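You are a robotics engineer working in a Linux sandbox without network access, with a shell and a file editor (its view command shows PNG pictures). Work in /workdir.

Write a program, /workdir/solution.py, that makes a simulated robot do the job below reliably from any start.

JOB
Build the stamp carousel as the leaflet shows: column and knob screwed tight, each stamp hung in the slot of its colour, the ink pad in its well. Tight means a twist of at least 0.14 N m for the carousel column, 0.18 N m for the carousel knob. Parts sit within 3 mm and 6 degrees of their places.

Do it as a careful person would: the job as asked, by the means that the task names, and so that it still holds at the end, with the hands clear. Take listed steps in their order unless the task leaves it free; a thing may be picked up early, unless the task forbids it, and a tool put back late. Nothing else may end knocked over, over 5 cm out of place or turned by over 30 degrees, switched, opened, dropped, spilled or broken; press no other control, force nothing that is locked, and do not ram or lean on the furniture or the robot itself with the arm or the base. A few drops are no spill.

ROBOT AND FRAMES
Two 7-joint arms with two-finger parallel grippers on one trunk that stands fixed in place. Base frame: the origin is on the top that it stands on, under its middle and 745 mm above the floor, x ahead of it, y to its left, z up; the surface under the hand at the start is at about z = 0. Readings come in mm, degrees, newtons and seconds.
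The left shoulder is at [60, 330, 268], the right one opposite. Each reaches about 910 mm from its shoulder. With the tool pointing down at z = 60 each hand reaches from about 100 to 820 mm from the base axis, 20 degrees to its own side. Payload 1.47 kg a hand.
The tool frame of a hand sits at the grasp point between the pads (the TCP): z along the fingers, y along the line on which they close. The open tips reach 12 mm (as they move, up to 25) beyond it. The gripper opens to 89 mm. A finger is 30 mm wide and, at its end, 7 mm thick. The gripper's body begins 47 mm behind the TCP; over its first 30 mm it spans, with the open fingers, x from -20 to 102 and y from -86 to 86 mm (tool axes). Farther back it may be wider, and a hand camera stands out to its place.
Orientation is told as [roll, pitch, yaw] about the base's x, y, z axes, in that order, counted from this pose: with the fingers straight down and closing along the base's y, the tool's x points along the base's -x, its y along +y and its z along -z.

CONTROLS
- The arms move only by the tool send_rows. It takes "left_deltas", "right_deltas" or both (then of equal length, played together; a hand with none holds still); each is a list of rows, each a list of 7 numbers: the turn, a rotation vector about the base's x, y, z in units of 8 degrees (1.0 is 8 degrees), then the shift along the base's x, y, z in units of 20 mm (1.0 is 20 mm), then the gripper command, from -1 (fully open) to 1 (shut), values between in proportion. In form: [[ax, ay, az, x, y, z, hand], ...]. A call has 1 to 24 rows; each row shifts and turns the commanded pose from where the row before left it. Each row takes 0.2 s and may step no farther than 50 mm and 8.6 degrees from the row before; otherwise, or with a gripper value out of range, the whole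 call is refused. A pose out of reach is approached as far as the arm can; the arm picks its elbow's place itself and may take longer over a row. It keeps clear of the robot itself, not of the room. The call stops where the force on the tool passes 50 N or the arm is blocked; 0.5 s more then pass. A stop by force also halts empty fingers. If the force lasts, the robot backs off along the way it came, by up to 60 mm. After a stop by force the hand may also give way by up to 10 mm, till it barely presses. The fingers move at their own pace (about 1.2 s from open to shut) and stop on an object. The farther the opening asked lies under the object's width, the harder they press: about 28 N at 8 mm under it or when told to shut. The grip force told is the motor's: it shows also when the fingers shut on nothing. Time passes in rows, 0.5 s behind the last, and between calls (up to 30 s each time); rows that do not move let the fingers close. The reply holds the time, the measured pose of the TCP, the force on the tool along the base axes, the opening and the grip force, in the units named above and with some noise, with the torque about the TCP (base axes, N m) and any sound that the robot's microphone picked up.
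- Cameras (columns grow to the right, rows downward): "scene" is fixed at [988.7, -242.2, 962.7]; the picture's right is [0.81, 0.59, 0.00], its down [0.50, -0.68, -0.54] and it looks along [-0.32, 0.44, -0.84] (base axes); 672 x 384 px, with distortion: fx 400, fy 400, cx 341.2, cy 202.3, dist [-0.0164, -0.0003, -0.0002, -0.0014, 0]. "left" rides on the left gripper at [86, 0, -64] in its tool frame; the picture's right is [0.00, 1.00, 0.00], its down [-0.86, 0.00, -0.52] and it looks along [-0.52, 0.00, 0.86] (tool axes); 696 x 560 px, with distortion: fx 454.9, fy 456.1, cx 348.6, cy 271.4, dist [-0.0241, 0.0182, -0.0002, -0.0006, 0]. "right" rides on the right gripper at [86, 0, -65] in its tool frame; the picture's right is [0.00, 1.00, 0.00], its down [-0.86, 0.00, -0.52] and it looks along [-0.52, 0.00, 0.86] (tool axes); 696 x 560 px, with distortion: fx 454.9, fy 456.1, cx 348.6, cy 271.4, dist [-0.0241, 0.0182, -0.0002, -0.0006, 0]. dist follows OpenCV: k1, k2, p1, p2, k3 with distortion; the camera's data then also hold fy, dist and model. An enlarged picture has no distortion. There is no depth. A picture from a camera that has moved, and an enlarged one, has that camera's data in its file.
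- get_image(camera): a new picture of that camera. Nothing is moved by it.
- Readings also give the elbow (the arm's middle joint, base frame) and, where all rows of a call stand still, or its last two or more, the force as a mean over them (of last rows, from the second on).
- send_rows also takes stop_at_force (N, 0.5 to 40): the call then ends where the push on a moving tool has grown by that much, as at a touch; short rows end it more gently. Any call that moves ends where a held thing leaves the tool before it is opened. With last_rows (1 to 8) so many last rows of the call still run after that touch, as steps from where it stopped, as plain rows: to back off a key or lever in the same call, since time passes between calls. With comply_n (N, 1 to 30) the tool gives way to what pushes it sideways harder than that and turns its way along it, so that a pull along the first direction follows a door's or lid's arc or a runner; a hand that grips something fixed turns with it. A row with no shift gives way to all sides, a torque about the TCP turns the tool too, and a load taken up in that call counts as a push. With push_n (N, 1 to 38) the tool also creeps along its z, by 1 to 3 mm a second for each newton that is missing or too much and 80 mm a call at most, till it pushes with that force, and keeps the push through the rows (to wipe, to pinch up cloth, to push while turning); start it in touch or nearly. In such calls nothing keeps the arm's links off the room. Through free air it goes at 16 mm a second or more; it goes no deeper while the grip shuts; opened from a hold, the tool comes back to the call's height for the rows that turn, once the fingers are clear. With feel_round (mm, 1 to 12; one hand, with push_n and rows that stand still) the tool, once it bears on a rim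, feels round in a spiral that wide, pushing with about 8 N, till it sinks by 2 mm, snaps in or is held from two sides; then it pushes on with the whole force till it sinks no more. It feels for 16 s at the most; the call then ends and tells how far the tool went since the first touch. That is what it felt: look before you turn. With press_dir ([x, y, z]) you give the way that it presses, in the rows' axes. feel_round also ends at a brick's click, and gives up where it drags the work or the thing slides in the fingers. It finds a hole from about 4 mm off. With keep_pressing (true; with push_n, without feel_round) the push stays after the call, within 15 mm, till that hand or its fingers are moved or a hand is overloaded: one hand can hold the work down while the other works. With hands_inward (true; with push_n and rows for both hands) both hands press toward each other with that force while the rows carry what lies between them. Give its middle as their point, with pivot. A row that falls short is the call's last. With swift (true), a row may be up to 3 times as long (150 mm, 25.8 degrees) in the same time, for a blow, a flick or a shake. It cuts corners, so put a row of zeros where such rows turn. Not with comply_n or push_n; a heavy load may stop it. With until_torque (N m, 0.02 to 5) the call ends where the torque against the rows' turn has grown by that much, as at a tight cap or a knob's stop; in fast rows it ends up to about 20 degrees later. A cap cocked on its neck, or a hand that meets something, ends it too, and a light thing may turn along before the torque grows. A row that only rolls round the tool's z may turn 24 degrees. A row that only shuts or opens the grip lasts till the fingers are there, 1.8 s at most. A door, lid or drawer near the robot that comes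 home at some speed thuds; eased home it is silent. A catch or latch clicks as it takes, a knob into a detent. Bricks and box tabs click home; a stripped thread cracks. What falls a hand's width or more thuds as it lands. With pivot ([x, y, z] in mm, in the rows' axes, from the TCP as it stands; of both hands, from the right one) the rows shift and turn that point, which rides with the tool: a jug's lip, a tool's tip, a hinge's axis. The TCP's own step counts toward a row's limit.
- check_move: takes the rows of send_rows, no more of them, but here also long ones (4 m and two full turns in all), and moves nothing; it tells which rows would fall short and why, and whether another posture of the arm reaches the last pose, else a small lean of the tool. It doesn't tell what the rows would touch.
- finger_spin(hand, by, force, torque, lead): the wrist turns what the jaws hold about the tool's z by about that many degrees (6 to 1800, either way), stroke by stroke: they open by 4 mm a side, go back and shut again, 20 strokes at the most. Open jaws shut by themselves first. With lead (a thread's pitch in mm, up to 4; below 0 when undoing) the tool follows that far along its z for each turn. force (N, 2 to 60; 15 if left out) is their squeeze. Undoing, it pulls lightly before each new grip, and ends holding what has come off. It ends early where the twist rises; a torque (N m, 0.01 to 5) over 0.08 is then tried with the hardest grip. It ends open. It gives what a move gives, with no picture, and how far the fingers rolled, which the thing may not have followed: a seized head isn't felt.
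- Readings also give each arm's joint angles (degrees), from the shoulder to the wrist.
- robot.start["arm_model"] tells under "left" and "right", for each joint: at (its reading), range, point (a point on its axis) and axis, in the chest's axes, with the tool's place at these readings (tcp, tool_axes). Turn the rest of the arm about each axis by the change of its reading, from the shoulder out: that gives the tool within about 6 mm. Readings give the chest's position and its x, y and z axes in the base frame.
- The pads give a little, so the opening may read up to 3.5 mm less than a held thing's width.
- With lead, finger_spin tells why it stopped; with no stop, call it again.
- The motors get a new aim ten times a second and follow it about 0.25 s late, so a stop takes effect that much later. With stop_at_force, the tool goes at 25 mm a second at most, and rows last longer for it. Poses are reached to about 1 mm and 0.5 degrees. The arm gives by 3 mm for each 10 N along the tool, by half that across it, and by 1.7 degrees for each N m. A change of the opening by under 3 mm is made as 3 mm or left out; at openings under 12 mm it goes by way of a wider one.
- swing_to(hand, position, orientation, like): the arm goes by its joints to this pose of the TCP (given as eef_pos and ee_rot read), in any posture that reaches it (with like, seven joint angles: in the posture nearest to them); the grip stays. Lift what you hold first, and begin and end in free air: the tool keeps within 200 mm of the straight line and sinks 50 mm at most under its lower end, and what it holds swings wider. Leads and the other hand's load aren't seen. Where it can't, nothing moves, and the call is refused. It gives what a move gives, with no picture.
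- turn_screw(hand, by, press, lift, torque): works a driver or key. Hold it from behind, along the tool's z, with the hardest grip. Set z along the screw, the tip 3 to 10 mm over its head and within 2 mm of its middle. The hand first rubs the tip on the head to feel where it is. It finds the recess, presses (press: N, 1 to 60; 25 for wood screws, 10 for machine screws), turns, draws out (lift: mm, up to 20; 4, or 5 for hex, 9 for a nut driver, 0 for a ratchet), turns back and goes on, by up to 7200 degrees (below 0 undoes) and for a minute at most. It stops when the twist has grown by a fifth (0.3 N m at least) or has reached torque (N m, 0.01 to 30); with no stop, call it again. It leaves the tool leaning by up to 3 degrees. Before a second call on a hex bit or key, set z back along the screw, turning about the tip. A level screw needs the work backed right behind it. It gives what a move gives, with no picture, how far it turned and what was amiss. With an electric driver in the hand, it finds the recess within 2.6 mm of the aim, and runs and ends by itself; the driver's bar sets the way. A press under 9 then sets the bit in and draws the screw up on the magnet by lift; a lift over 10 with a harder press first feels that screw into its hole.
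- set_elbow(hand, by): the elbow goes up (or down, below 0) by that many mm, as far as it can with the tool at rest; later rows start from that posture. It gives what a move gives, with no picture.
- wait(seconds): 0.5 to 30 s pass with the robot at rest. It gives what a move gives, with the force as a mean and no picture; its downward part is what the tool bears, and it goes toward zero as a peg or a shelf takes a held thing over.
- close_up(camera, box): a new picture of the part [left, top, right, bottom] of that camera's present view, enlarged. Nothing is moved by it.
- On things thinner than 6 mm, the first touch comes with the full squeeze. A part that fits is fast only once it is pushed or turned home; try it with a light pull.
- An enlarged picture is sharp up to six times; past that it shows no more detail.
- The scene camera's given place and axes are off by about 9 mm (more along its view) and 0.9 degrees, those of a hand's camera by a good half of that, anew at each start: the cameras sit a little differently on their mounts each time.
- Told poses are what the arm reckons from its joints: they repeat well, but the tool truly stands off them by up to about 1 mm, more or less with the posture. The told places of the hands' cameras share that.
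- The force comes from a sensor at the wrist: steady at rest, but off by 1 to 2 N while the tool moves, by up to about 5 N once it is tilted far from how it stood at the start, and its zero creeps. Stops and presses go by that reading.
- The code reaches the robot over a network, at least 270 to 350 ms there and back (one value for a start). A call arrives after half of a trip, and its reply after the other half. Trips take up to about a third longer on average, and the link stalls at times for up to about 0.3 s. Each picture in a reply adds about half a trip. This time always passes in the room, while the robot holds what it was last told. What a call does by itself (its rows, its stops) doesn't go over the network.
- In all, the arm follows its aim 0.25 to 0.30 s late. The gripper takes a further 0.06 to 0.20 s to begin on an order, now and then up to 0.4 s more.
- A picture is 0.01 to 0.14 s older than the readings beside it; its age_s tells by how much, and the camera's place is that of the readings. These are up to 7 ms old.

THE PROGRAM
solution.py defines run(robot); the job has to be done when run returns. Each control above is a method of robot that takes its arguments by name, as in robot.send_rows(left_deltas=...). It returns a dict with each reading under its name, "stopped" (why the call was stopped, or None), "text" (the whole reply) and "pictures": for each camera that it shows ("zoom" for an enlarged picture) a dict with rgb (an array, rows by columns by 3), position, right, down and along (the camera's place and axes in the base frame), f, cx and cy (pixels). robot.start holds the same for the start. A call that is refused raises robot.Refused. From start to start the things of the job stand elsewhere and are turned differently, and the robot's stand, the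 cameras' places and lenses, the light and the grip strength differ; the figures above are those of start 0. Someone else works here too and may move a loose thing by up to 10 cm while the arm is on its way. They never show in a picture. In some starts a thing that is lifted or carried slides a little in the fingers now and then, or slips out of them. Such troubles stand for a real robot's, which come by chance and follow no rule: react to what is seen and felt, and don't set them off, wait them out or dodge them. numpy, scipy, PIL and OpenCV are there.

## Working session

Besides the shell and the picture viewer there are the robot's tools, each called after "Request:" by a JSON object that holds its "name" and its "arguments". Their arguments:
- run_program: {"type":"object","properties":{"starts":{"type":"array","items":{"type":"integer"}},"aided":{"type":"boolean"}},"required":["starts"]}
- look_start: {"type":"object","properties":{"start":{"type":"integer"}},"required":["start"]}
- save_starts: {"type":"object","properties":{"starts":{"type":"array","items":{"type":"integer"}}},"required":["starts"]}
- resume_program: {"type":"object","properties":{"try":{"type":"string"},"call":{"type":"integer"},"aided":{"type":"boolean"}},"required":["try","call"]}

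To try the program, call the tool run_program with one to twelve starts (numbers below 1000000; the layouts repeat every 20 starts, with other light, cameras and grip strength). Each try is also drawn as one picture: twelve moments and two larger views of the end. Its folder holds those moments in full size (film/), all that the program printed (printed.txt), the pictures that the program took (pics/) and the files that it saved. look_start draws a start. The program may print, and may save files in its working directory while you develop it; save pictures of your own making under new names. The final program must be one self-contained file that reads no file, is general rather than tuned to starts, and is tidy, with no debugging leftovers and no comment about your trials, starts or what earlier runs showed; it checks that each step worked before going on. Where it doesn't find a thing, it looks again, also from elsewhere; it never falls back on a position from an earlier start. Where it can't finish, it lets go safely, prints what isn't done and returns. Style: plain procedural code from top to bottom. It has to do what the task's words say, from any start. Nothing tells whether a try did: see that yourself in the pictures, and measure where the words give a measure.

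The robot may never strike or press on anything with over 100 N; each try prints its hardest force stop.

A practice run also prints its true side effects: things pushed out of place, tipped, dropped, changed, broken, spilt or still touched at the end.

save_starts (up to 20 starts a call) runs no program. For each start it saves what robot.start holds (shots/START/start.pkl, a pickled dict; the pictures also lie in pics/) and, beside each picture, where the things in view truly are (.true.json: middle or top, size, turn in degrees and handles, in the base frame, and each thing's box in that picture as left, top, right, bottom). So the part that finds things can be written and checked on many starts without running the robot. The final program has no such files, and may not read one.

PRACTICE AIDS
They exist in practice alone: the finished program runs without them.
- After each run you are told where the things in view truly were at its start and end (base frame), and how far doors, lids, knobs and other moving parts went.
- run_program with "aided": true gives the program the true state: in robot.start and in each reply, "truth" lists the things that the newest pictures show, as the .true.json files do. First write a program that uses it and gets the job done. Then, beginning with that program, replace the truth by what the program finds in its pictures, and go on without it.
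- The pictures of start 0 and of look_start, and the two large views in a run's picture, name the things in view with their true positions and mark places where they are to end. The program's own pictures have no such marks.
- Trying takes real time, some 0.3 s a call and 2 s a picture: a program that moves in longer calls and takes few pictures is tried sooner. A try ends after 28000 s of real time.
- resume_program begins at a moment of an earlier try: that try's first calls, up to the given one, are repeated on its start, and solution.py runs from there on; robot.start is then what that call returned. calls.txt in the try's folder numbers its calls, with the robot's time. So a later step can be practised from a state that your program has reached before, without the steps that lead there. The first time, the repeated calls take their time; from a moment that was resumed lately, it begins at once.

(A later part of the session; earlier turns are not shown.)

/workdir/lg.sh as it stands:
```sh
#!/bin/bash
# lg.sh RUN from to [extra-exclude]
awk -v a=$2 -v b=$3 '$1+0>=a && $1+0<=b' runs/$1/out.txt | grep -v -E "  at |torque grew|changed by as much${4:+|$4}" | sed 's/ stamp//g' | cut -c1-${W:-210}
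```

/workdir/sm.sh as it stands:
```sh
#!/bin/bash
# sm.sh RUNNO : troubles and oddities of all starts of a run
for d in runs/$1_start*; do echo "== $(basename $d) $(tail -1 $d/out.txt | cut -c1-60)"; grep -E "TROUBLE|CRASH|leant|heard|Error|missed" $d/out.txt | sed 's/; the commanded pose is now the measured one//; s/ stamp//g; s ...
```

Request:
{"name": "run_program", "arguments": {"starts": [113,251,220,301,304,305,308,310,315,318], "aided": true}}

```text
start 113: the program ran to its end; ended at 1112 s after 500 calls; force stops 0; side effects: none; picture: runs/032_start113/film.png
truly, at the start (base frame, mm): stamp carousel base middle [575.0, 268.0, 16.0], turned 91.0 degrees; bearing ring middle [590.0, 20.0, 21.0], turned 0.0 degrees; red office stamp middle [579.0, 662.0, 38.0], turned 145.0 degrees; orange office stamp middle [559.0, 491.0, 38.0], turned -13.0 degrees; yellow office stamp middle [632.0, 474.0, 38.0], turned 9.0 degrees; green office stamp middle [599.0, 579.0, 38.0], turned -58.0 degrees; teal office stamp middle [670.0, 529.0, 38.0], turned 63.0 degrees; blue office stamp middle [451.0, 660.0, 38.0], turned -131.0 degrees; purple office stamp middle [362.0, 627.0, 30.0], turned -136.0 degrees; pink office stamp middle [752.0, 628.0, 13.0], turned 85.0 degrees; slotted wheel middle [488.0, -194.0, 21.0], turned -4.0 degrees; spacer sleeve middle [609.0, -36.0, 16.0], turned -129.0 degrees; clip dish middle [630.0, -140.0, 15.0], turned 0.0 degrees; blue ink pad tin middle [424.0, 482.0, 18.0], turned 172.0 degrees; carousel column middle [435.0, 20.0, 67.0], turned 0.0 degrees; carousel knob middle [747.0, -171.0, 16.0], turned -26.0 degrees
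truly, at the end (base frame, mm): stamp carousel base middle [575.0, 268.0, 16.0], turned 91.0 degrees; red office stamp middle [633.0, 222.0, 73.0], turned 115.0 degrees; orange office stamp middle [616.0, 263.0, 73.0], turned 19.0 degrees; yellow office stamp middle [575.0, 280.0, 73.0], turned -111.0 degrees; green office stamp middle [535.0, 262.0, 73.0], turned -72.0 degrees; teal office stamp middle [518.0, 223.0, 73.0], turned 47.0 degrees; blue office stamp middle [535.0, 181.0, 73.0], turned -131.0 degrees; purple office stamp middle [575.0, 164.0, 73.0], turned 51.0 degrees; pink office stamp middle [617.0, 181.0, 73.0], turned -46.0 degrees; slotted wheel middle [575.0, 223.0, 90.0], turned 90.0 degrees; clip dish middle [576.0, 224.0, 128.0], turned 31.0 degrees; blue ink pad tin middle [595.0, 353.0, 22.0], turned -89.0 degrees; carousel knob middle [576.0, 223.0, 141.0], turned -29.0 degrees; stamp board middle [540.0, 555.0, 4.0], turned 90.0 degrees; stamp carousel leaflet middle [266.0, 240.0, 133.0], turned 87.0 degrees; yellow t-shirt middle [229.0, 674.0, 30.0], its own corners (two of the hem, then the upper outer ends) [[247.0, 771.0, 6.0], [305.0, 621.0, 7.0], [265.0, 631.0, 6.0], [185.0, 754.0, 9.0]], the middle of its top edge [222.0, 646.0, 9.0], 22% lying open
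The carousel is built.

start 251: the program ran to its end; ended at 1005 s after 467 calls; force stops 0; side effects: none; picture: runs/032_start251/film.png
truly, at the start (base frame, mm): stamp carousel base middle [596.0, 206.0, 16.0], turned -166.0 degrees; bearing ring middle [590.0, 20.0, 21.0], turned 0.0 degrees; red office stamp middle [576.0, 503.0, 38.0], turned 27.0 degrees; orange office stamp middle [749.0, 573.0, 13.0], turned 106.0 degrees; yellow office stamp middle [547.0, 713.0, 30.0], turned -31.0 degrees; green office stamp middle [513.0, 573.0, 38.0], turned -26.0 degrees; teal office stamp middle [401.0, 473.0, 38.0], turned 9.0 degrees; blue office stamp middle [452.0, 528.0, 38.0], turned -124.0 degrees; purple office stamp middle [587.0, 599.0, 38.0], turned -50.0 degrees; pink office stamp middle [523.0, 644.0, 38.0], turned -78.0 degrees; slotted wheel middle [477.0, -181.0, 22.0], turned -62.0 degrees; spacer sleeve middle [510.0, 20.0, 16.0], turned 0.0 degrees; clip dish middle [638.0, -130.0, 15.0], turned 166.0 degrees; blue ink pad tin middle [669.0, 705.0, 14.0], turned -81.0 degrees; carousel column middle [435.0, 20.0, 67.0], turned 0.0 degrees; carousel knob middle [676.0, -64.0, 24.0], turned -27.0 degrees
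truly, at the end (base frame, mm): stamp carousel base middle [596.0, 206.0, 16.0], turned -166.0 degrees; red office stamp middle [626.0, 271.0, 73.0], turned -63.0 degrees; orange office stamp middle [591.0, 247.0, 73.0], turned -111.0 degrees; yellow office stamp middle [585.0, 202.0, 73.0], turned -62.0 degrees; green office stamp middle [610.0, 167.0, 73.0], turned 5.0 degrees; teal office stamp middle [655.0, 161.0, 73.0], turned -96.0 degrees; blue office stamp middle [690.0, 187.0, 73.0], turned -179.0 degrees; purple office stamp middle [696.0, 231.0, 73.0], turned -66.0 degrees; pink office stamp middle [669.0, 267.0, 73.0], turned -125.0 degrees; slotted wheel middle [640.0, 217.0, 90.0], turned -166.0 degrees; clip dish middle [640.0, 217.0, 128.0], turned 113.0 degrees; blue ink pad tin middle [509.0, 205.0, 22.0], turned -167.0 degrees; carousel knob middle [640.0, 217.0, 141.0], turned -18.0 degrees; stamp board middle [540.0, 555.0, 4.0], turned 90.0 degrees; stamp carousel leaflet middle [261.0, 257.0, 133.0], turned 88.0 degrees; yellow t-shirt middle [229.0, 674.0, 30.0], its own corners (two of the hem, then the upper outer ends) [[247.0, 771.0, 6.0], [305.0, 621.0, 7.0], [265.0, 631.0, 6.0], [185.0, 754.0, 9.0]], the middle of its top edge [222.0, 646.0, 8.0], 22% lying open
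The carousel is built.

start 220: the program ran to its end; ended at 1002 s after 471 calls; force stops 0; side effects: none; picture: runs/032_start220/film.png
truly, at the start (base frame, mm): stamp carousel base middle [540.0, 200.0, 16.0], turned 14.0 degrees; bearing ring middle [590.0, 20.0, 21.0], turned 0.0 degrees; red office stamp middle [514.0, 671.0, 38.0], turned 34.0 degrees; orange office stamp middle [712.0, 521.0, 30.0], turned -7.0 degrees; yellow office stamp middle [437.0, 673.0, 38.0], turned -40.0 degrees; green office stamp middle [708.0, 667.0, 30.0], turned -165.0 degrees; teal office stamp middle [754.0, 565.0, 13.0], turned -73.0 degrees; blue office stamp middle [499.0, 523.0, 38.0], turned -56.0 degrees; purple office stamp middle [580.0, 673.0, 38.0], turned 159.0 degrees; pink office stamp middle [552.0, 542.0, 38.0], turned 40.0 degrees; slotted wheel middle [472.0, -103.0, 22.0], turned 100.0 degrees; spacer sleeve middle [654.0, -38.0, 16.0], turned -65.0 degrees; clip dish middle [610.0, -121.0, 15.0], turned 68.0 degrees; blue ink pad tin middle [417.0, 579.0, 18.0], turned -110.0 degrees; carousel column middle [435.0, 20.0, 67.0], turned 0.0 degrees; carousel knob middle [718.0, -182.0, 16.0], turned 54.0 degrees
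truly, at the end (base frame, mm): stamp carousel base middle [540.0, 200.0, 16.0], turned 14.0 degrees; red office stamp middle [509.0, 133.0, 73.0], turned -59.0 degrees; orange office stamp middle [545.0, 159.0, 73.0], turned -86.0 degrees; yellow office stamp middle [554.0, 203.0, 73.0], turned -57.0 degrees; green office stamp middle [528.0, 239.0, 73.0], turned 46.0 degrees; teal office stamp middle [484.0, 244.0, 73.0], turned -143.0 degrees; blue office stamp middle [446.0, 220.0, 73.0], turned -116.0 degrees; purple office stamp middle [440.0, 176.0, 73.0], turned 142.0 degrees; pink office stamp middle [466.0, 142.0, 73.0], turned 68.0 degrees; slotted wheel middle [496.0, 189.0, 90.0], turned 13.0 degrees; clip dish middle [497.0, 190.0, 128.0], turned 74.0 degrees; blue ink pad tin middle [627.0, 201.0, 22.0], turned -167.0 degrees; carousel knob middle [496.0, 190.0, 141.0], turned 39.0 degrees; stamp board middle [540.0, 555.0, 4.0], turned 90.0 degrees; stamp carousel leaflet middle [263.0, 257.0, 133.0], turned 87.0 degrees; yellow t-shirt middle [229.0, 674.0, 30.0], its own corners (two of the hem, then the upper outer ends) [[247.0, 771.0, 6.0], [305.0, 621.0, 7.0], [265.0, 631.0, 6.0], [185.0, 754.0, 9.0]], the middle of its top edge [222.0, 646.0, 8.0], 22% lying open
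The carousel is built.

start 301: the program ran to its end; ended at 1108 s after 519 calls; force stops 0; side effects: none; picture: runs/032_start301/film.png
truly, at the start (base frame, mm): stamp carousel base middle [551.0, 239.0, 16.0], turned -112.0 degrees; bearing ring middle [590.0, 20.0, 21.0], turned 0.0 degrees; red office stamp middle [647.0, 710.0, 30.0], turned -154.0 degrees; orange office stamp middle [580.0, 534.0, 38.0], turned 9.0 degrees; yellow office stamp middle [546.0, 467.0, 38.0], turned 179.0 degrees; green office stamp middle [648.0, 546.0, 38.0], turned -55.0 degrees; teal office stamp middle [442.0, 528.0, 38.0], turned -84.0 degrees; blue office stamp middle [558.0, 732.0, 13.0], turned 1.0 degrees; purple office stamp middle [591.0, 611.0, 38.0], turned 78.0 degrees; pink office stamp middle [744.0, 573.0, 13.0], turned 106.0 degrees; slotted wheel middle [484.0, -109.0, 22.0], turned 15.0 degrees; spacer sleeve middle [510.0, 20.0, 16.0], turned 0.0 degrees; clip dish middle [657.0, -47.0, 15.0], turned -173.0 degrees; blue ink pad tin middle [426.0, 652.0, 18.0], turned 153.0 degrees; carousel column middle [435.0, 20.0, 67.0], turned 0.0 degrees; carousel knob middle [715.0, -147.0, 16.0], turned -106.0 degrees
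truly, at the end (base frame, mm): stamp carousel base middle [551.0, 240.0, 16.0], turned -112.0 degrees; red office stamp middle [513.0, 302.0, 73.0], turned 154.0 degrees; orange office stamp middle [515.0, 257.0, 73.0], turned 17.0 degrees; yellow office stamp middle [547.0, 227.0, 73.0], turned -143.0 degrees; green office stamp middle [590.0, 228.0, 73.0], turned -140.0 degrees; teal office stamp middle [623.0, 260.0, 73.0], turned -137.0 degrees; blue office stamp middle [620.0, 305.0, 73.0], turned -18.0 degrees; purple office stamp middle [589.0, 336.0, 73.0], turned 149.0 degrees; pink office stamp middle [545.0, 334.0, 73.0], turned 37.0 degrees; slotted wheel middle [568.0, 281.0, 90.0], turned -111.0 degrees; clip dish middle [568.0, 282.0, 128.0], turned -168.0 degrees; blue ink pad tin middle [501.0, 169.0, 22.0], turned 68.0 degrees; carousel knob middle [568.0, 281.0, 141.0], turned 156.0 degrees; stamp board middle [540.0, 555.0, 4.0], turned 90.0 degrees; stamp carousel leaflet middle [266.0, 238.0, 133.0], turned 88.0 degrees; yellow t-shirt middle [229.0, 674.0, 30.0], its own corners (two of the hem, then the upper outer ends) [[247.0, 771.0, 6.0], [305.0, 621.0, 7.0], [265.0, 631.0, 6.0], [185.0, 754.0, 9.0]], the middle of its top edge [222.0, 646.0, 8.0], 22% lying open
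The carousel is built.

start 304: the program ran to its end; ended at 1075 s after 499 calls; force stops 0; side effects: none; picture: runs/032_start304/film.png
truly, at the start (base frame, mm): stamp carousel base middle [595.0, 227.0, 16.0], turned -93.0 degrees; bearing ring middle [590.0, 20.0, 21.0], turned 0.0 degrees; red office stamp middle [537.0, 714.0, 30.0], turned -34.0 degrees; orange office stamp middle [421.0, 469.0, 38.0], turned 17.0 degrees; yellow office stamp middle [674.0, 649.0, 38.0], turned -101.0 degrees; green office stamp middle [484.0, 486.0, 38.0], turned 90.0 degrees; teal office stamp middle [584.0, 556.0, 38.0], turned -173.0 degrees; blue office stamp middle [745.0, 481.0, 13.0], turned 93.0 degrees; purple office stamp middle [639.0, 508.0, 38.0], turned -9.0 degrees; pink office stamp middle [422.0, 646.0, 38.0], turned 178.0 degrees; slotted wheel middle [491.0, -135.0, 22.0], turned -12.0 degrees; spacer sleeve middle [426.0, -17.0, 16.0], turned 72.0 degrees; clip dish middle [651.0, -71.0, 15.0], turned 72.0 degrees; blue ink pad tin middle [408.0, 549.0, 18.0], turned -9.0 degrees; carousel column middle [435.0, 20.0, 67.0], turned 0.0 degrees; carousel knob middle [684.0, -242.0, 16.0], turned -42.0 degrees
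truly, at the end (base frame, mm): stamp carousel base middle [595.0, 227.0, 16.0], turned -93.0 degrees; red office stamp middle [541.0, 274.0, 73.0], turned -80.0 degrees; orange office stamp middle [556.0, 233.0, 73.0], turned 44.0 degrees; yellow office stamp middle [595.0, 214.0, 73.0], turned -40.0 degrees; green office stamp middle [637.0, 230.0, 73.0], turned 28.0 degrees; teal office stamp middle [655.0, 269.0, 73.0], turned -160.0 degrees; blue office stamp middle [641.0, 312.0, 73.0], turned -141.0 degrees; purple office stamp middle [599.0, 330.0, 73.0], turned 64.0 degrees; pink office stamp middle [559.0, 313.0, 73.0], turned 86.0 degrees; slotted wheel middle [597.0, 272.0, 90.0], turned -92.0 degrees; clip dish middle [597.0, 273.0, 128.0], turned 91.0 degrees; blue ink pad tin middle [571.0, 143.0, 22.0], turned -93.0 degrees; carousel knob middle [597.0, 272.0, 141.0], turned -72.0 degrees; stamp board middle [540.0, 555.0, 4.0], turned 90.0 degrees; stamp carousel leaflet middle [264.0, 245.0, 133.0], turned 90.0 degrees; yellow t-shirt middle [229.0, 674.0, 30.0], its own corners (two of the hem, then the upper outer ends) [[247.0, 771.0, 6.0], [305.0, 621.0, 7.0], [265.0, 631.0, 6.0], [185.0, 754.0, 9.0]], the middle of its top edge [222.0, 646.0, 8.0], 22% lying open
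The carousel is built.

start 305: the program ran to its end; ended at 1159 s after 524 calls; force stops 0; side effects: none; picture: runs/032_start305/film.png
truly, at the start (base frame, mm): stamp carousel base middle [512.0, 271.0, 16.0], turned -105.0 degrees; bearing ring middle [590.0, 20.0, 21.0], turned 0.0 degrees; red office stamp middle [712.0, 626.0, 30.0], turned -52.0 degrees; orange office stamp middle [539.0, 735.0, 13.0], turned 6.0 degrees; yellow office stamp middle [744.0, 570.0, 13.0], turned -105.0 degrees; green office stamp middle [483.0, 647.0, 38.0], turned -99.0 degrees; teal office stamp middle [598.0, 712.0, 30.0], turned 10.0 degrees; blue office stamp middle [470.0, 475.0, 38.0], turned -64.0 degrees; purple office stamp middle [416.0, 658.0, 38.0], turned 138.0 degrees; pink office stamp middle [598.0, 503.0, 38.0], turned 128.0 degrees; slotted wheel middle [492.0, -186.0, 22.0], turned 84.0 degrees; spacer sleeve middle [631.0, -43.0, 16.0], turned 42.0 degrees; clip dish middle [709.0, -149.0, 12.0], turned 29.0 degrees; blue ink pad tin middle [480.0, 555.0, 18.0], turned -164.0 degrees; carousel column middle [435.0, 20.0, 67.0], turned 0.0 degrees; carousel knob middle [718.0, -59.0, 16.0], turned 40.0 degrees
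truly, at the end (base frame, mm): stamp carousel base middle [512.0, 271.0, 16.0], turned -105.0 degrees; red office stamp middle [468.0, 330.0, 73.0], turned -94.0 degrees; orange office stamp middle [475.0, 286.0, 73.0], turned 146.0 degrees; yellow office stamp middle [509.0, 260.0, 73.0], turned -16.0 degrees; green office stamp middle [553.0, 264.0, 73.0], turned 108.0 degrees; teal office stamp middle [580.0, 300.0, 73.0], turned -28.0 degrees; blue office stamp middle [575.0, 344.0, 73.0], turned -49.0 degrees; purple office stamp middle [540.0, 371.0, 73.0], turned -163.0 degrees; pink office stamp middle [495.0, 364.0, 73.0], turned 62.0 degrees; slotted wheel middle [524.0, 315.0, 90.0], turned -105.0 degrees; clip dish middle [523.0, 315.0, 128.0], turned 38.0 degrees; blue ink pad tin middle [472.0, 195.0, 22.0], turned 75.0 degrees; carousel knob middle [524.0, 315.0, 141.0], turned 74.0 degrees; stamp board middle [540.0, 555.0, 4.0], turned 90.0 degrees; stamp carousel leaflet middle [259.0, 255.0, 133.0], turned 86.0 degrees; yellow t-shirt middle [229.0, 674.0, 30.0], its own corners (two of the hem, then the upper outer ends) [[247.0, 771.0, 6.0], [305.0, 621.0, 7.0], [265.0, 631.0, 6.0], [185.0, 754.0, 9.0]], the middle of its top edge [222.0, 646.0, 8.0], 22% lying open
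pink stamp: stopped in row 5 (left hand): the held thing left the tool; the commanded pose is now the measured one
yellow stamp: stopped in row 24 (left hand): the held thing left the tool; the commanded pose is now the measured one
The carousel is built.

start 308: the program ran to its end; ended at 1944 s after 866 calls; force stops 0; side effects: stamp purple on the floor; picture: runs/032_start308/film.png
truly, at the start (base frame, mm): stamp carousel base middle [615.0, 214.0, 16.0], turned -15.0 degrees; bearing ring middle [590.0, 20.0, 21.0], turned 0.0 degrees; red office stamp middle [512.0, 626.0, 38.0], turned -95.0 degrees; orange office stamp middle [626.0, 599.0, 38.0], turned -144.0 degrees; yellow office stamp middle [427.0, 490.0, 38.0], turned 14.0 degrees; green office stamp middle [636.0, 536.0, 38.0], turned -115.0 degrees; teal office stamp middle [412.0, 543.0, 38.0], turned 1.0 degrees; blue office stamp middle [520.0, 544.0, 38.0], turned -133.0 degrees; purple office stamp middle [733.0, 504.0, 13.0], turned 102.0 degrees; pink office stamp middle [528.0, 746.0, 13.0], turned -10.0 degrees; slotted wheel middle [475.0, -176.0, 22.0], turned -97.0 degrees; spacer sleeve middle [638.0, -29.0, 16.0], turned 72.0 degrees; clip dish middle [629.0, -86.0, 15.0], turned 91.0 degrees; blue ink pad tin middle [718.0, 633.0, 14.0], turned -164.0 degrees; carousel column middle [435.0, 20.0, 67.0], turned 0.0 degrees; carousel knob middle [686.0, -69.0, 24.0], turned 5.0 degrees
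truly, at the end (base frame, mm): stamp carousel base middle [614.0, 214.0, 16.0], turned -15.0 degrees; red office stamp middle [555.0, 169.0, 73.0], turned 130.0 degrees; orange office stamp middle [600.0, 174.0, 73.0], turned 127.0 degrees; yellow office stamp middle [628.0, 210.0, 73.0], turned -72.0 degrees; green office stamp middle [621.0, 253.0, 73.0], turned -175.0 degrees; teal office stamp middle [587.0, 282.0, 73.0], turned 74.0 degrees; purple office stamp middle [836.0, 369.0, -709.0], turned 137.0 degrees; pink office stamp middle [521.0, 197.0, 73.0], turned 65.0 degrees; slotted wheel middle [571.0, 225.0, 90.0], turned -16.0 degrees; clip dish middle [571.0, 226.0, 128.0], turned 100.0 degrees; blue ink pad tin middle [692.0, 172.0, 22.0], turned 165.0 degrees; carousel knob middle [571.0, 225.0, 141.0], turned -58.0 degrees; stamp board middle [531.0, 565.0, 4.0], turned 86.0 degrees; stamp carousel leaflet middle [260.0, 245.0, 133.0], turned 90.0 degrees; yellow t-shirt middle [229.0, 674.0, 30.0], its own corners (two of the hem, then the upper outer ends) [[247.0, 771.0, 6.0], [305.0, 621.0, 7.0], [265.0, 631.0, 6.0], [185.0, 754.0, 9.0]], the middle of its top edge [222.0, 646.0, 8.0], 22% lying open; grey felt basket middle [242.0, 675.0, 15.0], turned 90.0 degrees
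sleeve: stopped in row 5 (left hand): the held thing left the tool; the commanded pose is now the measured one
blue stamp: stopped in row 17 (left hand): the held thing left the tool; the commanded pose is now the measured one
purple stamp: stopped in row 9 (left hand): the held thing left the tool; the commanded pose is now the measured one
purple stamp: the purple stamp is nowhere to be seen
purple stamp: the purple stamp is nowhere to be seen
purple stamp: the purple stamp is nowhere to be seen
purple stamp: the purple stamp is nowhere to be seen
purple stamp: the purple stamp is nowhere to be seen
purple stamp: the purple stamp is nowhere to be seen
purple stamp: the purple stamp is nowhere to be seen
purple stamp: the purple stamp is nowhere to be seen
purple stamp: the purple stamp is nowhere to be seen
purple stamp: the purple stamp is nowhere to be seen
purple stamp: the purple stamp is nowhere to be seen
Not done: purple stamp.

start 310: the program ran to its end; ended at 1296 s after 593 calls; force stops 0; side effects: none; picture: runs/032_start310/film.png
truly, at the start (base frame, mm): stamp carousel base middle [589.0, 253.0, 16.0], turned 179.0 degrees; bearing ring middle [578.0, 23.0, 21.0], turned 3.0 degrees; red office stamp middle [582.0, 581.0, 38.0], turned 158.0 degrees; orange office stamp middle [490.0, 508.0, 38.0], turned -105.0 degrees; yellow office stamp middle [362.0, 543.0, 30.0], turned -137.0 degrees; green office stamp middle [345.0, 480.0, 13.0], turned -81.0 degrees; teal office stamp middle [749.0, 553.0, 13.0], turned 94.0 degrees; blue office stamp middle [714.0, 691.0, 30.0], turned -35.0 degrees; purple office stamp middle [601.0, 695.0, 30.0], turned -178.0 degrees; pink office stamp middle [426.0, 645.0, 38.0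], turned 11.0 degrees; slotted wheel middle [505.0, -132.0, 22.0], turned -66.0 degrees; spacer sleeve middle [632.0, 3.0, 16.0], turned -149.0 degrees; clip dish middle [707.0, -152.0, 12.0], turned 68.0 degrees; blue ink pad tin middle [507.0, 686.0, 16.0], turned -170.0 degrees; carousel column middle [423.0, 16.0, 67.0], turned 3.0 degrees; carousel knob middle [668.0, -48.0, 24.0], turned 139.0 degrees
truly, at the end (base frame, mm): stamp carousel base middle [589.0, 253.0, 16.0], turned 179.0 degrees; red office stamp middle [634.0, 309.0, 73.0], turned -142.0 degrees; orange office stamp middle [593.0, 292.0, 73.0], turned -166.0 degrees; yellow office stamp middle [577.0, 252.0, 73.0], turned -168.0 degrees; green office stamp middle [594.0, 212.0, 73.0], turned -99.0 degrees; teal office stamp middle [634.0, 194.0, 73.0], turned -75.0 degrees; blue office stamp middle [676.0, 211.0, 73.0], turned -149.0 degrees; purple office stamp middle [692.0, 252.0, 73.0], turned 151.0 degrees; pink office stamp middle [675.0, 294.0, 73.0], turned 27.0 degrees; slotted wheel middle [634.0, 252.0, 90.0], turned -180.0 degrees; clip dish middle [633.0, 251.0, 128.0], turned -42.0 degrees; blue ink pad tin middle [505.0, 274.0, 22.0], turned 179.0 degrees; carousel knob middle [634.0, 252.0, 141.0], turned 150.0 degrees; stamp board middle [540.0, 555.0, 4.0], turned 90.0 degrees; stamp carousel leaflet middle [260.0, 245.0, 133.0], turned 90.0 degrees; yellow t-shirt middle [229.0, 674.0, 30.0], its own corners (two of the hem, then the upper outer ends) [[247.0, 771.0, 6.0], [305.0, 621.0, 7.0], [265.0, 631.0, 6.0], [185.0, 754.0, 9.0]], the middle of its top edge [222.0, 646.0, 8.0], 22% lying open
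green stamp: the hands cannot get at the green stamp
green stamp: the hands cannot get at the green stamp
The carousel is built.

start 315: the program ran to its end; ended at 1014 s after 487 calls; force stops 0; side effects: none; picture: runs/032_start315/film.png
truly, at the start (base frame, mm): stamp carousel base middle [617.0, 227.0, 16.0], turned -112.0 degrees; bearing ring middle [590.0, 20.0, 21.0], turned 0.0 degrees; red office stamp middle [711.0, 617.0, 30.0], turned -121.0 degrees; orange office stamp middle [700.0, 695.0, 30.0], turned -110.0 degrees; yellow office stamp middle [512.0, 663.0, 38.0], turned -145.0 degrees; green office stamp middle [666.0, 468.0, 38.0], turned 110.0 degrees; teal office stamp middle [500.0, 568.0, 38.0], turned -106.0 degrees; blue office stamp middle [585.0, 557.0, 38.0], turned 150.0 degrees; purple office stamp middle [712.0, 560.0, 30.0], turned 38.0 degrees; pink office stamp middle [416.0, 649.0, 38.0], turned 174.0 degrees; slotted wheel middle [489.0, -148.0, 22.0], turned 18.0 degrees; spacer sleeve middle [482.0, -8.0, 16.0], turned 179.0 degrees; clip dish middle [635.0, -120.0, 15.0], turned 79.0 degrees; blue ink pad tin middle [408.0, 580.0, 18.0], turned -92.0 degrees; carousel column middle [435.0, 20.0, 67.0], turned 0.0 degrees; carousel knob middle [714.0, -74.0, 16.0], turned -127.0 degrees
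truly, at the end (base frame, mm): stamp carousel base middle [617.0, 227.0, 16.0], turned -112.0 degrees; red office stamp middle [581.0, 289.0, 73.0], turned -171.0 degrees; orange office stamp middle [581.0, 245.0, 73.0], turned -120.0 degrees; yellow office stamp middle [615.0, 215.0, 73.0], turned -103.0 degrees; green office stamp middle [659.0, 217.0, 73.0], turned 30.0 degrees; teal office stamp middle [689.0, 250.0, 73.0], turned -124.0 degrees; blue office stamp middle [686.0, 294.0, 73.0], turned 147.0 degrees; purple office stamp middle [653.0, 323.0, 73.0], turned -132.0 degrees; pink office stamp middle [609.0, 321.0, 73.0], turned 64.0 degrees; slotted wheel middle [634.0, 269.0, 90.0], turned -110.0 degrees; clip dish middle [634.0, 268.0, 128.0], turned 91.0 degrees; blue ink pad tin middle [567.0, 156.0, 22.0], turned -112.0 degrees; carousel knob middle [634.0, 269.0, 141.0], turned 88.0 degrees; stamp board middle [540.0, 555.0, 4.0], turned 90.0 degrees; stamp carousel leaflet middle [254.0, 238.0, 133.0], turned 86.0 degrees; yellow t-shirt middle [229.0, 674.0, 30.0], its own corners (two of the hem, then the upper outer ends) [[247.0, 771.0, 6.0], [305.0, 621.0, 7.0], [265.0, 631.0, 6.0], [185.0, 754.0, 9.0]], the middle of its top edge [222.0, 646.0, 8.0], 22% lying open
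knob: the knob slipped out of the fingers
The carousel is built.

start 318: the program ran to its end; ended at 1057 s after 477 calls; force stops 0; side effects: none; picture: runs/032_start318/film.png
truly, at the start (base frame, mm): stamp carousel base middle [558.0, 241.0, 16.0], turned 158.0 degrees; bearing ring middle [590.0, 20.0, 21.0], turned 0.0 degrees; red office stamp middle [549.0, 619.0, 38.0], turned 54.0 degrees; orange office stamp middle [474.0, 671.0, 38.0], turned 124.0 degrees; yellow office stamp middle [748.0, 467.0, 13.0], turned -89.0 degrees; green office stamp middle [559.0, 492.0, 38.0], turned 152.0 degrees; teal office stamp middle [643.0, 544.0, 38.0], turned -122.0 degrees; blue office stamp middle [451.0, 490.0, 38.0], turned -87.0 degrees; purple office stamp middle [711.0, 613.0, 30.0], turned 180.0 degrees; pink office stamp middle [563.0, 692.0, 30.0], turned 5.0 degrees; slotted wheel middle [480.0, -170.0, 22.0], turned 92.0 degrees; spacer sleeve middle [548.0, 17.0, 16.0], turned -3.0 degrees; clip dish middle [615.0, -113.0, 15.0], turned -80.0 degrees; blue ink pad tin middle [402.0, 612.0, 18.0], turned -8.0 degrees; carousel column middle [435.0, 20.0, 67.0], turned 0.0 degrees; carousel knob middle [678.0, -46.0, 24.0], turned -114.0 degrees
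truly, at the end (base frame, mm): stamp carousel base middle [558.0, 241.0, 16.0], turned 158.0 degrees; red office stamp middle [621.0, 278.0, 73.0], turned 78.0 degrees; orange office stamp middle [577.0, 276.0, 73.0], turned 44.0 degrees; yellow office stamp middle [547.0, 245.0, 73.0], turned 109.0 degrees; green office stamp middle [549.0, 201.0, 73.0], turned 172.0 degrees; teal office stamp middle [580.0, 171.0, 73.0], turned -69.0 degrees; blue office stamp middle [624.0, 171.0, 73.0], turned -168.0 degrees; purple office stamp middle [655.0, 204.0, 73.0], turned 125.0 degrees; pink office stamp middle [654.0, 249.0, 73.0], turned 0.0 degrees; slotted wheel middle [601.0, 225.0, 90.0], turned 159.0 degrees; clip dish middle [600.0, 226.0, 128.0], turned -63.0 degrees; blue ink pad tin middle [487.0, 291.0, 22.0], turned 159.0 degrees; carousel knob middle [600.0, 225.0, 141.0], turned -102.0 degrees; stamp board middle [540.0, 555.0, 4.0], turned 90.0 degrees; stamp carousel leaflet middle [260.0, 245.0, 133.0], turned 90.0 degrees; yellow t-shirt middle [229.0, 674.0, 30.0], its own corners (two of the hem, then the upper outer ends) [[247.0, 771.0, 6.0], [305.0, 621.0, 7.0], [265.0, 631.0, 6.0], [185.0, 754.0, 9.0]], the middle of its top edge [222.0, 646.0, 8.0], 22% lying open
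The carousel is built.
```

```bash
cd /workdir && ./sm.sh 032 6; grep -n -E "plan|TROUBLE|rest |touch " runs/032_start308/out.txt | sed 's/ stamp//g' | cut -c1-170 | sed -n '1,60p' | grep -v nowhere
```

```text
== 032_start113 500 1112s real 1292.47 cpu 80.24
== 032_start220 471 1002s real 1120.53 cpu 70.12
== 032_start251 467 1005s real 1224.66 cpu 82.76
== 032_start301 519 1107s real 1341.43 cpu 97.41
== 032_start304 499 1075s real 1306.40 cpu 79.35
== 032_start305 524 1159s real 1422.88 cpu 103.30
337 766s  heard: thud |  5 (left hand): the held thing left the tool
337 766s TROUBLE  5 (left hand): the held thing left the tool
458 1026s  heard: thud |  24 (left hand): the held thing left the tool
458 1026s TROUBLE  24 (left hand): the held thing left the tool
== 032_start308 866 1944s real 2051.04 cpu 206.53
145 340s  heard: thud |  5 (left hand): the held thing left the tool
145 340s TROUBLE  5 (left hand): the held thing left the tool
307 680s  heard: thud |  17 (left hand): the held thing left the tool
307 680s TROUBLE  17 (left hand): the held thing left the tool
488 1050s  heard: thud |  9 (left hand): the held thing left the tool
488 1050s TROUBLE  9 (left hand): the held thing left the tool
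== 032_start310 593 1295s real 1509.42 cpu 139.09
418 912s TROUBLE the hands cannot get at the green
435 951s TROUBLE the hands cannot get at the green
== 032_start315 487 1014s real 1129.70 cpu 60.26
192 430s TROUBLE the knob slipped out of the fingers
== 032_start318 477 1057s real 1323.48 cpu 114.73
39:34 77s plan column direct left [55 95 11.60 13] 0 0.00 [435.5 20.8 95.0] [135.00 [0.0 0.0 -0.0]]
61:97 239s twists [0.0 -0.3 -0.6 4.3 3.4 4.4 3.5 4.4 8.4 15.8 20.9 23.2] rest -0.03 0.03 T[571.0, 225.0, 78.0] y43.0 t0
65:102 252s plan ring direct left [0 8 30 3] 0 1.98 [588.4 19.2 43.1] [120.00 [0.0 -0.0 0.0]]
79:119 285s plan wheel direct left [6 28 24 8] 0 2.42 [474.1 -176.0 41.9] [105.00 [0.0 0.0 -0.0]]
90:136 321s plan sleeve direct left [0 16 20 5] 12 3.47 [637.4 -25.7 36.7] [90.00 [-12.0 0.0 0.0]]
97:145 340s TROUBLE stopped in row 5 (left hand): the held thing left the tool; the commanded pose is now the measured one
103:149 347s plan sleeve direct left [0 16 20 5] 0 2.16 [634.8 -4.6 28.0] [90.00 [0.0 0.0 -0.0]]
119:165 380s plan dish direct left [0 14 58 4] 12 3.43 [625.3 -86.5 33.4] [-180.00 [-0.0 -12.0 0.0]]
138:185 420s plan knob direct left [20 31 27.40 8.50] 20 2.39 [680.8 -68.5 48.9] [165.00 [-5.2 -19.3 0.0]]
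161:254 575s twists [0.0 1.0 3.0 2.0 4.0 8.0 12.0 14.0 16.0 18.0 19.0 19.0 22.0 25.0 27.9] rest 0.00 -0.01 T[571.0, 225.0, 141.0] y-58.0 t0
167:261 589s plan yellow direct left [38 59 22 7.50] 0 0.26 [425.8 489.1 74.0] [-105.00 [-0.0 0.0 0.0]]
180:280 626s plan teal direct left [38 59 22 7.50] 0 0.03 [410.9 542.2 75.3] [-180.00 [-0.3 0.1 0.0]]
193:298 661s plan blue direct left [38 59 22 7.50] 0 0.00 [519.2 543.4 74.0] [-120.00 [-0.0 0.0 0.0]]
201:307 680s TROUBLE stopped in row 17 (left hand): the held thing left the tool; the commanded pose is now the measured one
208:313 688s plan blue relay left [38 59 22 7.50] 0 1.69 [585.3 405.0 28.6] [-153.88 [0.0 -0.0 0.0]]
214:321 705s rest <blue [559.8 -17.9 13.8] t90.0>-140 y-49.9> 17.60 [40.00 [-2.6 3.1 0.0]]
218:326 719s touch 34.70 <blue [560.1 -17.7 22.0] t89.5>-140 y-55.6> [-0.1 -0.3 0.3]
219:329 724s plan blue relay left [38 59 22 7.50] 45 2.85 [513.7 -56.5 37.8] [-140.11 [28.9 -34.5 0.0]]
226:339 745s rest <blue [482.0 -54.0 0.0] t0.0>-80 y-74.9> 4.89 [-80.00 [-48.4 -8.5 0.0]]
230:344 758s touch 34.90 <blue [483.0 -54.2 8.7] t0.7>79 y-75.3> [1.7 -0.2 3.1]
231:347 762s plan blue direct left [38 59 22 7.50] 0 0.02 [483.1 -53.4 74.7] [90.00 [-0.6 0.1 0.0]]
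245:366 801s plan red direct left [38 59 22 7.50] 0 0.00 [511.0 625.2 74.0] [-150.00 [-0.0 0.0 0.0]]
262:389 842s plan green direct left [38 59 22 7.50] 0 0.06 [634.7 535.2 74.0] [-90.00 [-0.0 0.0 0.0]]
277:409 883s plan orange direct left [38 59 22 7.50] 0 0.00 [625.2 598.0 74.0] [-150.00 [0.0 0.0 -0.0]]
290:427 920s plan pink relay left [38 59 22 7.50] 0 1.89 [530.3 762.8 28.6] [-100.75 [0.0 -0.0 0.0]]
296:436 939s rest <pink [418.2 660.1 13.9] t90.0>-40 y49.9> 17.09 [140.00 [-2.7 -3.2 0.0]]
301:441 952s touch 35.20 <pink [418.5 660.1 22.0] t89.8>-40 y44.9> [0.5 0.1 0.6]
302:444 957s plan pink relay left [38 59 22 7.50] 45 3.40 [464.6 620.9 37.8] [-40.35 [29.1 34.3 -0.0]]
308:453 976s rest <pink [542.0 590.0 0.0] t0.0>120 y116.8> 4.55 [120.00 [42.7 24.6 -0.0]]
312:458 991s touch 34.40 <pink [541.5 589.6 8.9] t0.6>-12 y115.8> [-2.9 0.2 2.4]
313:461 996s plan pink direct left [38 59 22 7.50] 0 0.01 [542.3 589.5 74.9] [165.00 [0.1 0.6 -0.0]]
327:479 1028s plan purple relay left [38 59 22 7.50] 15 3.66 [745.2 501.5 29.1] [174.28 [-1.5 -14.9 0.0]]
333:487 1047s rest <purple [577.9 479.3 13.9] t90.0>100 y-169.9> 18.62 [-80.00 [19.0 3.4 -0.0]]
336:488 1050s TROUBLE stopped in row 9 (left hand): the held thing left the tool; the commanded pose is now the measured one
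628:659 1496s plan pad relay left [0 20 77 -2] 25 9.91 [711.7 629.8 32.4] [-165.24 [6.6 -16.4 0.0]]
635:668 1513s rest <pad [580.0 534.0 0.0] t0.0>-41 y140.0> 5.61 [140.00 [-16.1 -18.9 0.0]]
639:672 1523s touch 34.50 <pad [580.6 534.5 8.9] t0.3>3 y140.5> [1.3 0.5 0.9]
640:675 1528s plan pad direct left [0 20 77 -2] 0 0.52 [580.8 534.5 37.5] [140.49 [-0.0 0.3 0.0]]
```

```bash
cd /workdir && cat tr.py calls.py; python3 tr.py 032_start308 "stamp board" | head -20 | cut -c1-150; W=170 ./lg.sh 032_start308 479 496; python3 calls.py 032_start308 484 490 | cut -c1-220
```

```text
"""tr.py RUN key [from to]: changes of a thing's true pose"""
import sys,pickle,numpy as np
L=pickle.load(open('/workdir/runs/%s/log.pkl'%sys.argv[1],'rb')); a,b=(int(sys.argv[3]),int(sys.argv[4])) if len(sys.argv)>3 else (0,1e9)
last=None; out=[]
for i,(n,k,rd,tr,p) in enumerate(L['log']):
    for t in tr or []:
        if sys.argv[2] in t['name'] and a<=i+1<=b:
            v=np.array([*t['centre'],t['yaw'],t['tilt']])
            if last is None or np.abs(v-last).max()>=float(sys.argv[5] if len(sys.argv)>5 else 2): out.append('%d:%s'%(i+1,' '.join('%d'%x for x in v))); last=v
print(' | '.join(out))
"""calls.py RUN a b: the calls with readings"""
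import sys,pickle,numpy as np
L=pickle.load(open('/workdir/runs/'+sys.argv[1]+'/log.pkl','rb'))['log']
np.set_printoptions(precision=1,suppress=True)
for i in range(int(sys.argv[2]),min(int(sys.argv[3]),len(L))+1):
    n,k,rd,tr,p=L[i-1]
    h='right' if 'right_deltas' in k or k.get('hand')=='right' or k.get('camera')=='right' else 'left'
    rows=k.get(h+'_deltas'); s=''
    if rows:
        r=np.array(rows); s='n%d d%s t%s g%.0f'%(len(r),np.round(r[:,3:6].sum(0)*20).astype(int),np.round(r[:,:3].sum(0)*8).astype(int),(1-r[-1,6])*44.5)
    o={a:b for a,b in k.items() if 'deltas' not in a and a not in('hand','camera','box')}
    print(i,'%.0f'%rd['time'],n[:6],h[0],s,o or '','->',np.array(rd[h+'_eef_pos']),np.round(rd[h+'_ee_rot']).astype(int),'F',np.array(rd[h+'_wrist_force']),'o',rd[h+'_opening'],rd[h+'_grip_force'],(rd['stopped'] or '')[:40])

479 1028s in place? <pink [520.3 197.0 44.0] t0.1>109 y-150.8> 0.97 0.67 1.66 [1.2 0.4 1.1] E[-0.7 0.0 1.0] t0 y65.0
479 1028s found <pink [520.3 197.0 44.0] t0.1>109 y-150.8> 1.00 E[-0.7 0.0 1.0] t0 y65.0
479 1028s plan purple relay left [38 59 22 7.50] 15 3.66 [745.2 501.5 29.1] [174.28 [-1.5 -14.9 0.0]]
481 1036s found <pad [717.8 632.1 6.4] t3.8>-42 y-165.3> 0.82 E[0.3 -1.3 2.3] t7 y-164.0
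482 1036s seen <purple [701.4 506.3 15.1] t94.0>-6 y174.4> 0.87 was <purple [701.4 505.9 15.1] t94.0>-6 y173.9> E[-1.8 -0.7 -0.0] t94 y102.0
482 1036s found <purple [701.4 506.3 15.1] t94.0>-6 y174.4> 1.00 E[-1.8 -0.7 -0.0] t94 y102.0
485 1044s gripped purple 0.00 21.60 27.70
487 1047s rest <purple [577.9 479.3 13.9] t90.0>100 y-169.9> 18.62 [-80.00 [19.0 3.4 -0.0]]
488 1050s    >> send_rows heard: thud | stopped in row 9 (left hand): the held thing left the tool; the commanded pose is now the measured one
488 1050s TROUBLE stopped in row 9 (left hand): the held thing left the tool; the commanded pose is now the measured one
489 1051s    >> send_rows heard: thud
492 1056s slots <wheel [569.5 225.0 76.0] t0.2>151 y-16.0> 0.98 0.48 E[-1.6 0.0 -0.0] t0 y-16.0
492 1056s found <wheel [569.5 225.0 76.0] t0.2>151 y-16.0> 1.00 E[-1.6 0.0 -0.0] t0 y-16.0
494 1060s doubt <purple [650.2 487.2 19.9] t98.9>28 y-152.9> [<purple [657.0 480.2 15.1] t94.0>46 y-152.4> 0.03] E[-159.7 132.3 724.3] t0 y137.0
494 1060s not found [[purple [None 0.00]]]
494 1060s not found [[purple [None 0.00]]]
496 1066s doubt <pad [717.8 632.1 6.4] t3.8>-42 y-165.3> [<pad [715.0 631.4 4.9] t7.9>-1 y-164.4> 0.21] E[0.3 -1.3 2.3] t7 y-164.0
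496 1066s doubt <purple [650.2 487.2 19.9] t98.9>28 y-152.9> [<purple [644.6 486.6 15.0] t94.0>22 y-118.4> 0.01] E[-159.7 132.3 724.3] t0 y137.0
496 1066s not found [[pad [None 0.00]] [purple [None 0.00]]]
496 1066s not found [[purple [None 0.00]]]
484 1042 send_r l n12 d[ 12  -1 -43] t[0 0 0] g36 {'stop_at_force': 5.0} -> [745.2 502.6  29.7] [  0  15 174] F [0.8 0.1 0.2] o 35.5 0.1 
485 1044 send_r l n1 d[0 0 0] t[0 0 0] g0  -> [745.2 502.7  29.9] [  0  15 174] F [1.  0.1 0.3] o 21.6 27.7 
486 1045 send_r l n3 d[ 0  0 30] t[0 0 0] g0  -> [745.3 502.6  59.9] [  0  15 174] F [ 1.5  0.2 -0.3] o 21.6 27.9 
487 1047 send_r l n3 d[ 0  0 45] t[0 0 0] g0  -> [745.  502.7 105.5] [  0  15 174] F [ 1.1  0.4 -0.3] o 21.6 27.9 
488 1050 send_r l n24 d[-175   19    9] t[ 10   3 105] g0  -> [689.5 508.4 159.9] [   0   10 -152] F [ 0.7 -0.2 -0.1] o 0.0 23.2 stopped in row 9 (left hand): the held t
489 1051 send_r l n1 d[0 0 0] t[0 0 0] g0  -> [689.5 509.2 159.3] [   0   10 -152] F [ 0.7  0.2 -0.2] o 0.0 22.9 
490 1053 send_r l n7 d[ 0  0 81] t[0 0 0] g0  -> [689.3 508.5 240.3] [   0   10 -152] F [ 0.9  0.1 -0.1] o 0.0 22.8 
```

```bash
cd /workdir && for k in "pad tin" "orange" "pink" "blue office"; do echo $k; python3 tr.py 032_start308 "$k" | cut -c1-420; done; W=170 ./lg.sh 032_start308 655 670 "found|doubt"; python3 calls.py 032_start308 663 668 | cut -c1-170; W=150 ./lg.sh 032_start310 412 470 "doubt|held|wheel|slots|in place" | head -40
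```

```text
pad tin
1:718 633 14 -164 7 | 667:718 634 44 -164 7 | 668:717 634 89 -164 7 | 669:582 534 93 140 1 | 671:581 534 44 141 1 | 672:581 535 18 141 0 | 682:580 534 48 140 0 | 683:580 534 93 140 0 | 684:692 172 50 165 0 | 688:692 172 22 165 0
orange
1:626 599 38 -144 0 | 416:626 599 68 -143 1 | 417:626 600 112 -143 1 | 418:620 141 140 127 0 | 421:620 141 84 127 0 | 422:601 174 85 128 0 | 423:601 174 73 128 0
pink
1:528 746 13 -10 94 | 435:528 746 42 -10 94 | 436:527 745 87 -10 94 | 438:442 640 97 -130 90 | 440:442 640 47 -131 89 | 441:442 640 22 -131 90 | 442:443 640 21 -130 94 | 452:442 639 51 -130 94 | 453:442 639 96 -130 94 | 454:524 606 132 57 33 | 455:541 591 112 20 0 | 457:541 591 64 19 1 | 458:541 591 38 19 1 | 468:542 590 68 19 0 | 469:542 590 113 19 0 | 470:487 175 139 64 0 | 472:488 177 140 64 1 | 473:488 177 84 64 
blue office
1:520 544 38 -133 0 | 305:520 544 68 -133 1 | 306:520 544 114 -133 1 | 307:570 398 13 114 94 | 320:570 398 44 114 94 | 321:570 398 89 114 94 | 322:540 49 243 -20 91 | 323:536 -39 97 -50 90 | 325:537 -37 47 -50 89 | 326:537 -37 22 -50 89 | 327:535 -37 21 -52 94 | 338:535 -37 51 -53 94 | 339:535 -36 96 -52 94 | 340:485 -55 147 45 1 | 341:484 -55 113 44 1 | 343:484 -55 63 45 1 | 344:485 -54 38 45 1 | 355:484 -54 68 45 0
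657 1492s    >> set_elbow left hand out of reach, approached as far as the arm can: row 1
659 1496s plan pad relay left [0 20 77 -2] 25 9.91 [711.7 629.8 32.4] [-165.24 [6.6 -16.4 0.0]]
660 1499s    >> set_elbow left hand out of reach, approached as far as the arm can: row 1
663 1502s seen <pad [715.8 632.2 3.8] t5.8>-6 y-164.6> 1.21 was <pad [715.6 631.9 4.8] t7.8>-1 y-164.6> E[-1.1 -0.9 -0.2] t7 y-164.0
666 1510s gripped pad 0.00 76.80 27.50
668 1513s rest <pad [580.0 534.0 0.0] t0.0>-41 y140.0> 5.61 [140.00 [-16.1 -18.9 0.0]]
670 1518s held <pad [-3.8 -0.6 27.2] t154.3>1 y179.8> 0.95 was <pad [-4.5 0.3 28.0] t155.2>1 y179.9> E[-0.7 -0.6 0.8] t1 y140.0
663 1502 close_ l   -> [686.7 619.2 118.3] [  -2   18 -166] F [ 1.1  0.8 -0.5] o 88.8 0.1 
664 1505 send_r l n3 d[ 10   5 -45] t[ 0 -2  0] g89  -> [696.4 624.6  73.3] [  -2   19 -166] F [ 1.2  0.8 -0.4] o 88.8 0.0 
665 1508 send_r l n12 d[ 14   5 -42] t[0 0 0] g89 {'stop_at_force': 5.0} -> [711.5 630.4  32.1] [  -2   20 -166] F [ 1.1  0.8 -0.4] o 88.8 0.0 
666 1510 send_r l n1 d[0 0 0] t[0 0 0] g0  -> [711.1 630.3  31.7] [  -2   19 -166] F [ 1.   0.9 -0.3] o 76.8 27.5 
667 1512 send_r l n3 d[ 0  0 30] t[0 0 0] g0  -> [710.9 630.4  61.4] [  -2   19 -166] F [ 1.3  0.5 -1.1] o 76.8 27.3 
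668 1513 send_r l n3 d[ 0  0 45] t[0 0 0] g0  -> [710.7 630.4 106.5] [  -2   19 -166] F [ 1.1  0.6 -0.8] o 76.8 26.9 
413 906s slid 0.00 <yellow [575.8 251.4 53.8] t0.3>174 y153.5> <yellow [576.0 251.8 42.5] t0.0>0 y179.2>
414 908s hung 0.00 <yellow [576.0 251.5 41.3] t0.3>174 y153.5> <yellow [576.0 251.4 42.5] t0.0>0 y179.6> [-0.2 -0.3 1.7]
418 912s found <yellow [576.9 251.6 43.4] t0.2>16 y179.6> 1.00 E[-0.0 -0.4 0.4] t0 y-169.0
418 912s TROUBLE the hands cannot get at the green
424 922s found <green [374.0 485.5 23.1] t94.0>-173 y30.0> 0.62 E[-0.7 2.0 8.0] t94 y-81.0
424 922s plan green relay left [3 13 27.80 5] 55 20.50 [379.8 486.1 44.2] [6.57 [-6.3 54.6 0.0]]
427 931s seen <green [375.8 483.1 15.0] t94.0>-173 y-31.8> 0.85 was <green [374.0 485.5 23.1] t94.0>-173 y30.0> E[1.0 -0.3 -0.0] t94 y-81.0
427 931s found <green [375.8 483.1 15.0] t94.0>-173 y-31.8> 1.00 E[1.0 -0.3 -0.0] t94 y-81.0
427 931s plan green relay left [3 13 27.80 5] -25 10.14 [381.9 483.8 30.0] [-173.48 [-2.8 24.8 0.0]]
431 942s seen <green [375.4 482.7 15.0] t94.0>-174 y-31.7> 0.67 was <green [375.8 483.1 15.0] t94.0>-173 y-31.8> E[0.7 -0.6 -0.0] t94 y-81.0
431 942s found <green [375.4 482.7 15.0] t94.0>-174 y-31.7> 1.00 E[0.7 -0.6 -0.0] t94 y-81.0
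431 942s plan green relay left [3 13 27.80 5] 35 18.71 [384.1 483.7 30.2] [6.50 [-4.0 34.8 0.0]]
435 951s seen <green [375.2 483.2 15.0] t94.0>-174 y-31.7> 0.87 was <green [375.4 482.7 15.0] t94.0>-174 y-31.7> E[0.5 -0.1 -0.0] t94 y-81.0
435 951s found <green [375.2 483.2 15.0] t94.0>-174 y-31.7> 1.00 E[0.5 -0.1 -0.0] t94 y-81.0
435 951s TROUBLE the hands cannot get at the green
441 967s    >> set_elbow left hand out of reach, approached as far as the arm can: row 1
443 971s found <green [373.9 485.4 23.1] t94.0>-174 y13.9> 0.50 E[-0.8 2.0 8.0] t94 y-81.0
443 971s plan green relay left [3 13 27.80 5] 55 20.42 [379.7 486.0 44.2] [6.42 [-6.1 54.7 0.0]]
446 979s seen <green [375.8 483.2 15.1] t94.0>-173 y-18.2> 0.84 was <green [373.9 485.4 23.1] t94.0>-174 y13.9> E[1.0 -0.2 -0.0] t94 y-81.0
446 979s found <green [375.8 483.2 15.1] t94.0>-173 y-18.2> 1.00 E[1.0 -0.2 -0.0] t94 y-81.0
446 979s plan green relay left [3 13 27.80 5] -25 10.10 [381.9 483.9 30.0] [-173.48 [-2.8 24.8 0.0]]
450 990s seen <green [375.3 482.8 15.1] t94.0>-174 y-18.5> 0.68 was <green [375.8 483.2 15.1] t94.0>-173 y-18.2> E[0.6 -0.6 -0.0] t94 y-81.0
450 990s found <green [375.3 482.8 15.1] t94.0>-174 y-18.5> 1.00 E[0.6 -0.6 -0.0] t94 y-81.0
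450 990s plan green relay left [3 13 27.80 5] 35 18.69 [383.9 483.7 30.2] [6.45 [-3.9 34.8 0.0]]
454 999s seen <green [375.4 483.1 15.1] t94.0>-174 y-18.5> 0.90 was <green [375.3 482.8 15.1] t94.0>-174 y-18.5> E[0.7 -0.3 -0.0] t94 y-81.0
454 999s found <green [375.4 483.1 15.1] t94.0>-174 y-18.5> 1.00 E[0.7 -0.3 -0.0] t94 y-81.0
457 1007s gripped green 0.00 27.70 28.40
459 1010s rest <green [453.8 553.1 13.9] t90.0>120 y-150.0> 21.63 [-60.00 [33.9 19.6 -0.0]]
463 1021s touch 33.60 <green [454.3 553.2 21.6] t90.1>121 y-146.1> [0.2 -0.5 0.8]
466 1025s plan green relay left [38 59 22 7.50] 45 4.66 [423.6 605.3 37.3] [120.54 [-38.8 -22.9 0.0]]
470 1035s seen <green [453.7 553.3 23.1] t94.0>120 y-76.5> 1.03 was <green [454.3 553.2 21.6] t90.1>121 y-146.1> E[-0.4 -0.9 -0.0] t94 y-147.0
470 1035s found <green [453.7 553.3 23.1] t94.0>120 y-76.5> 1.00 E[-0.4 -0.9 -0.0] t94 y-147.0
```

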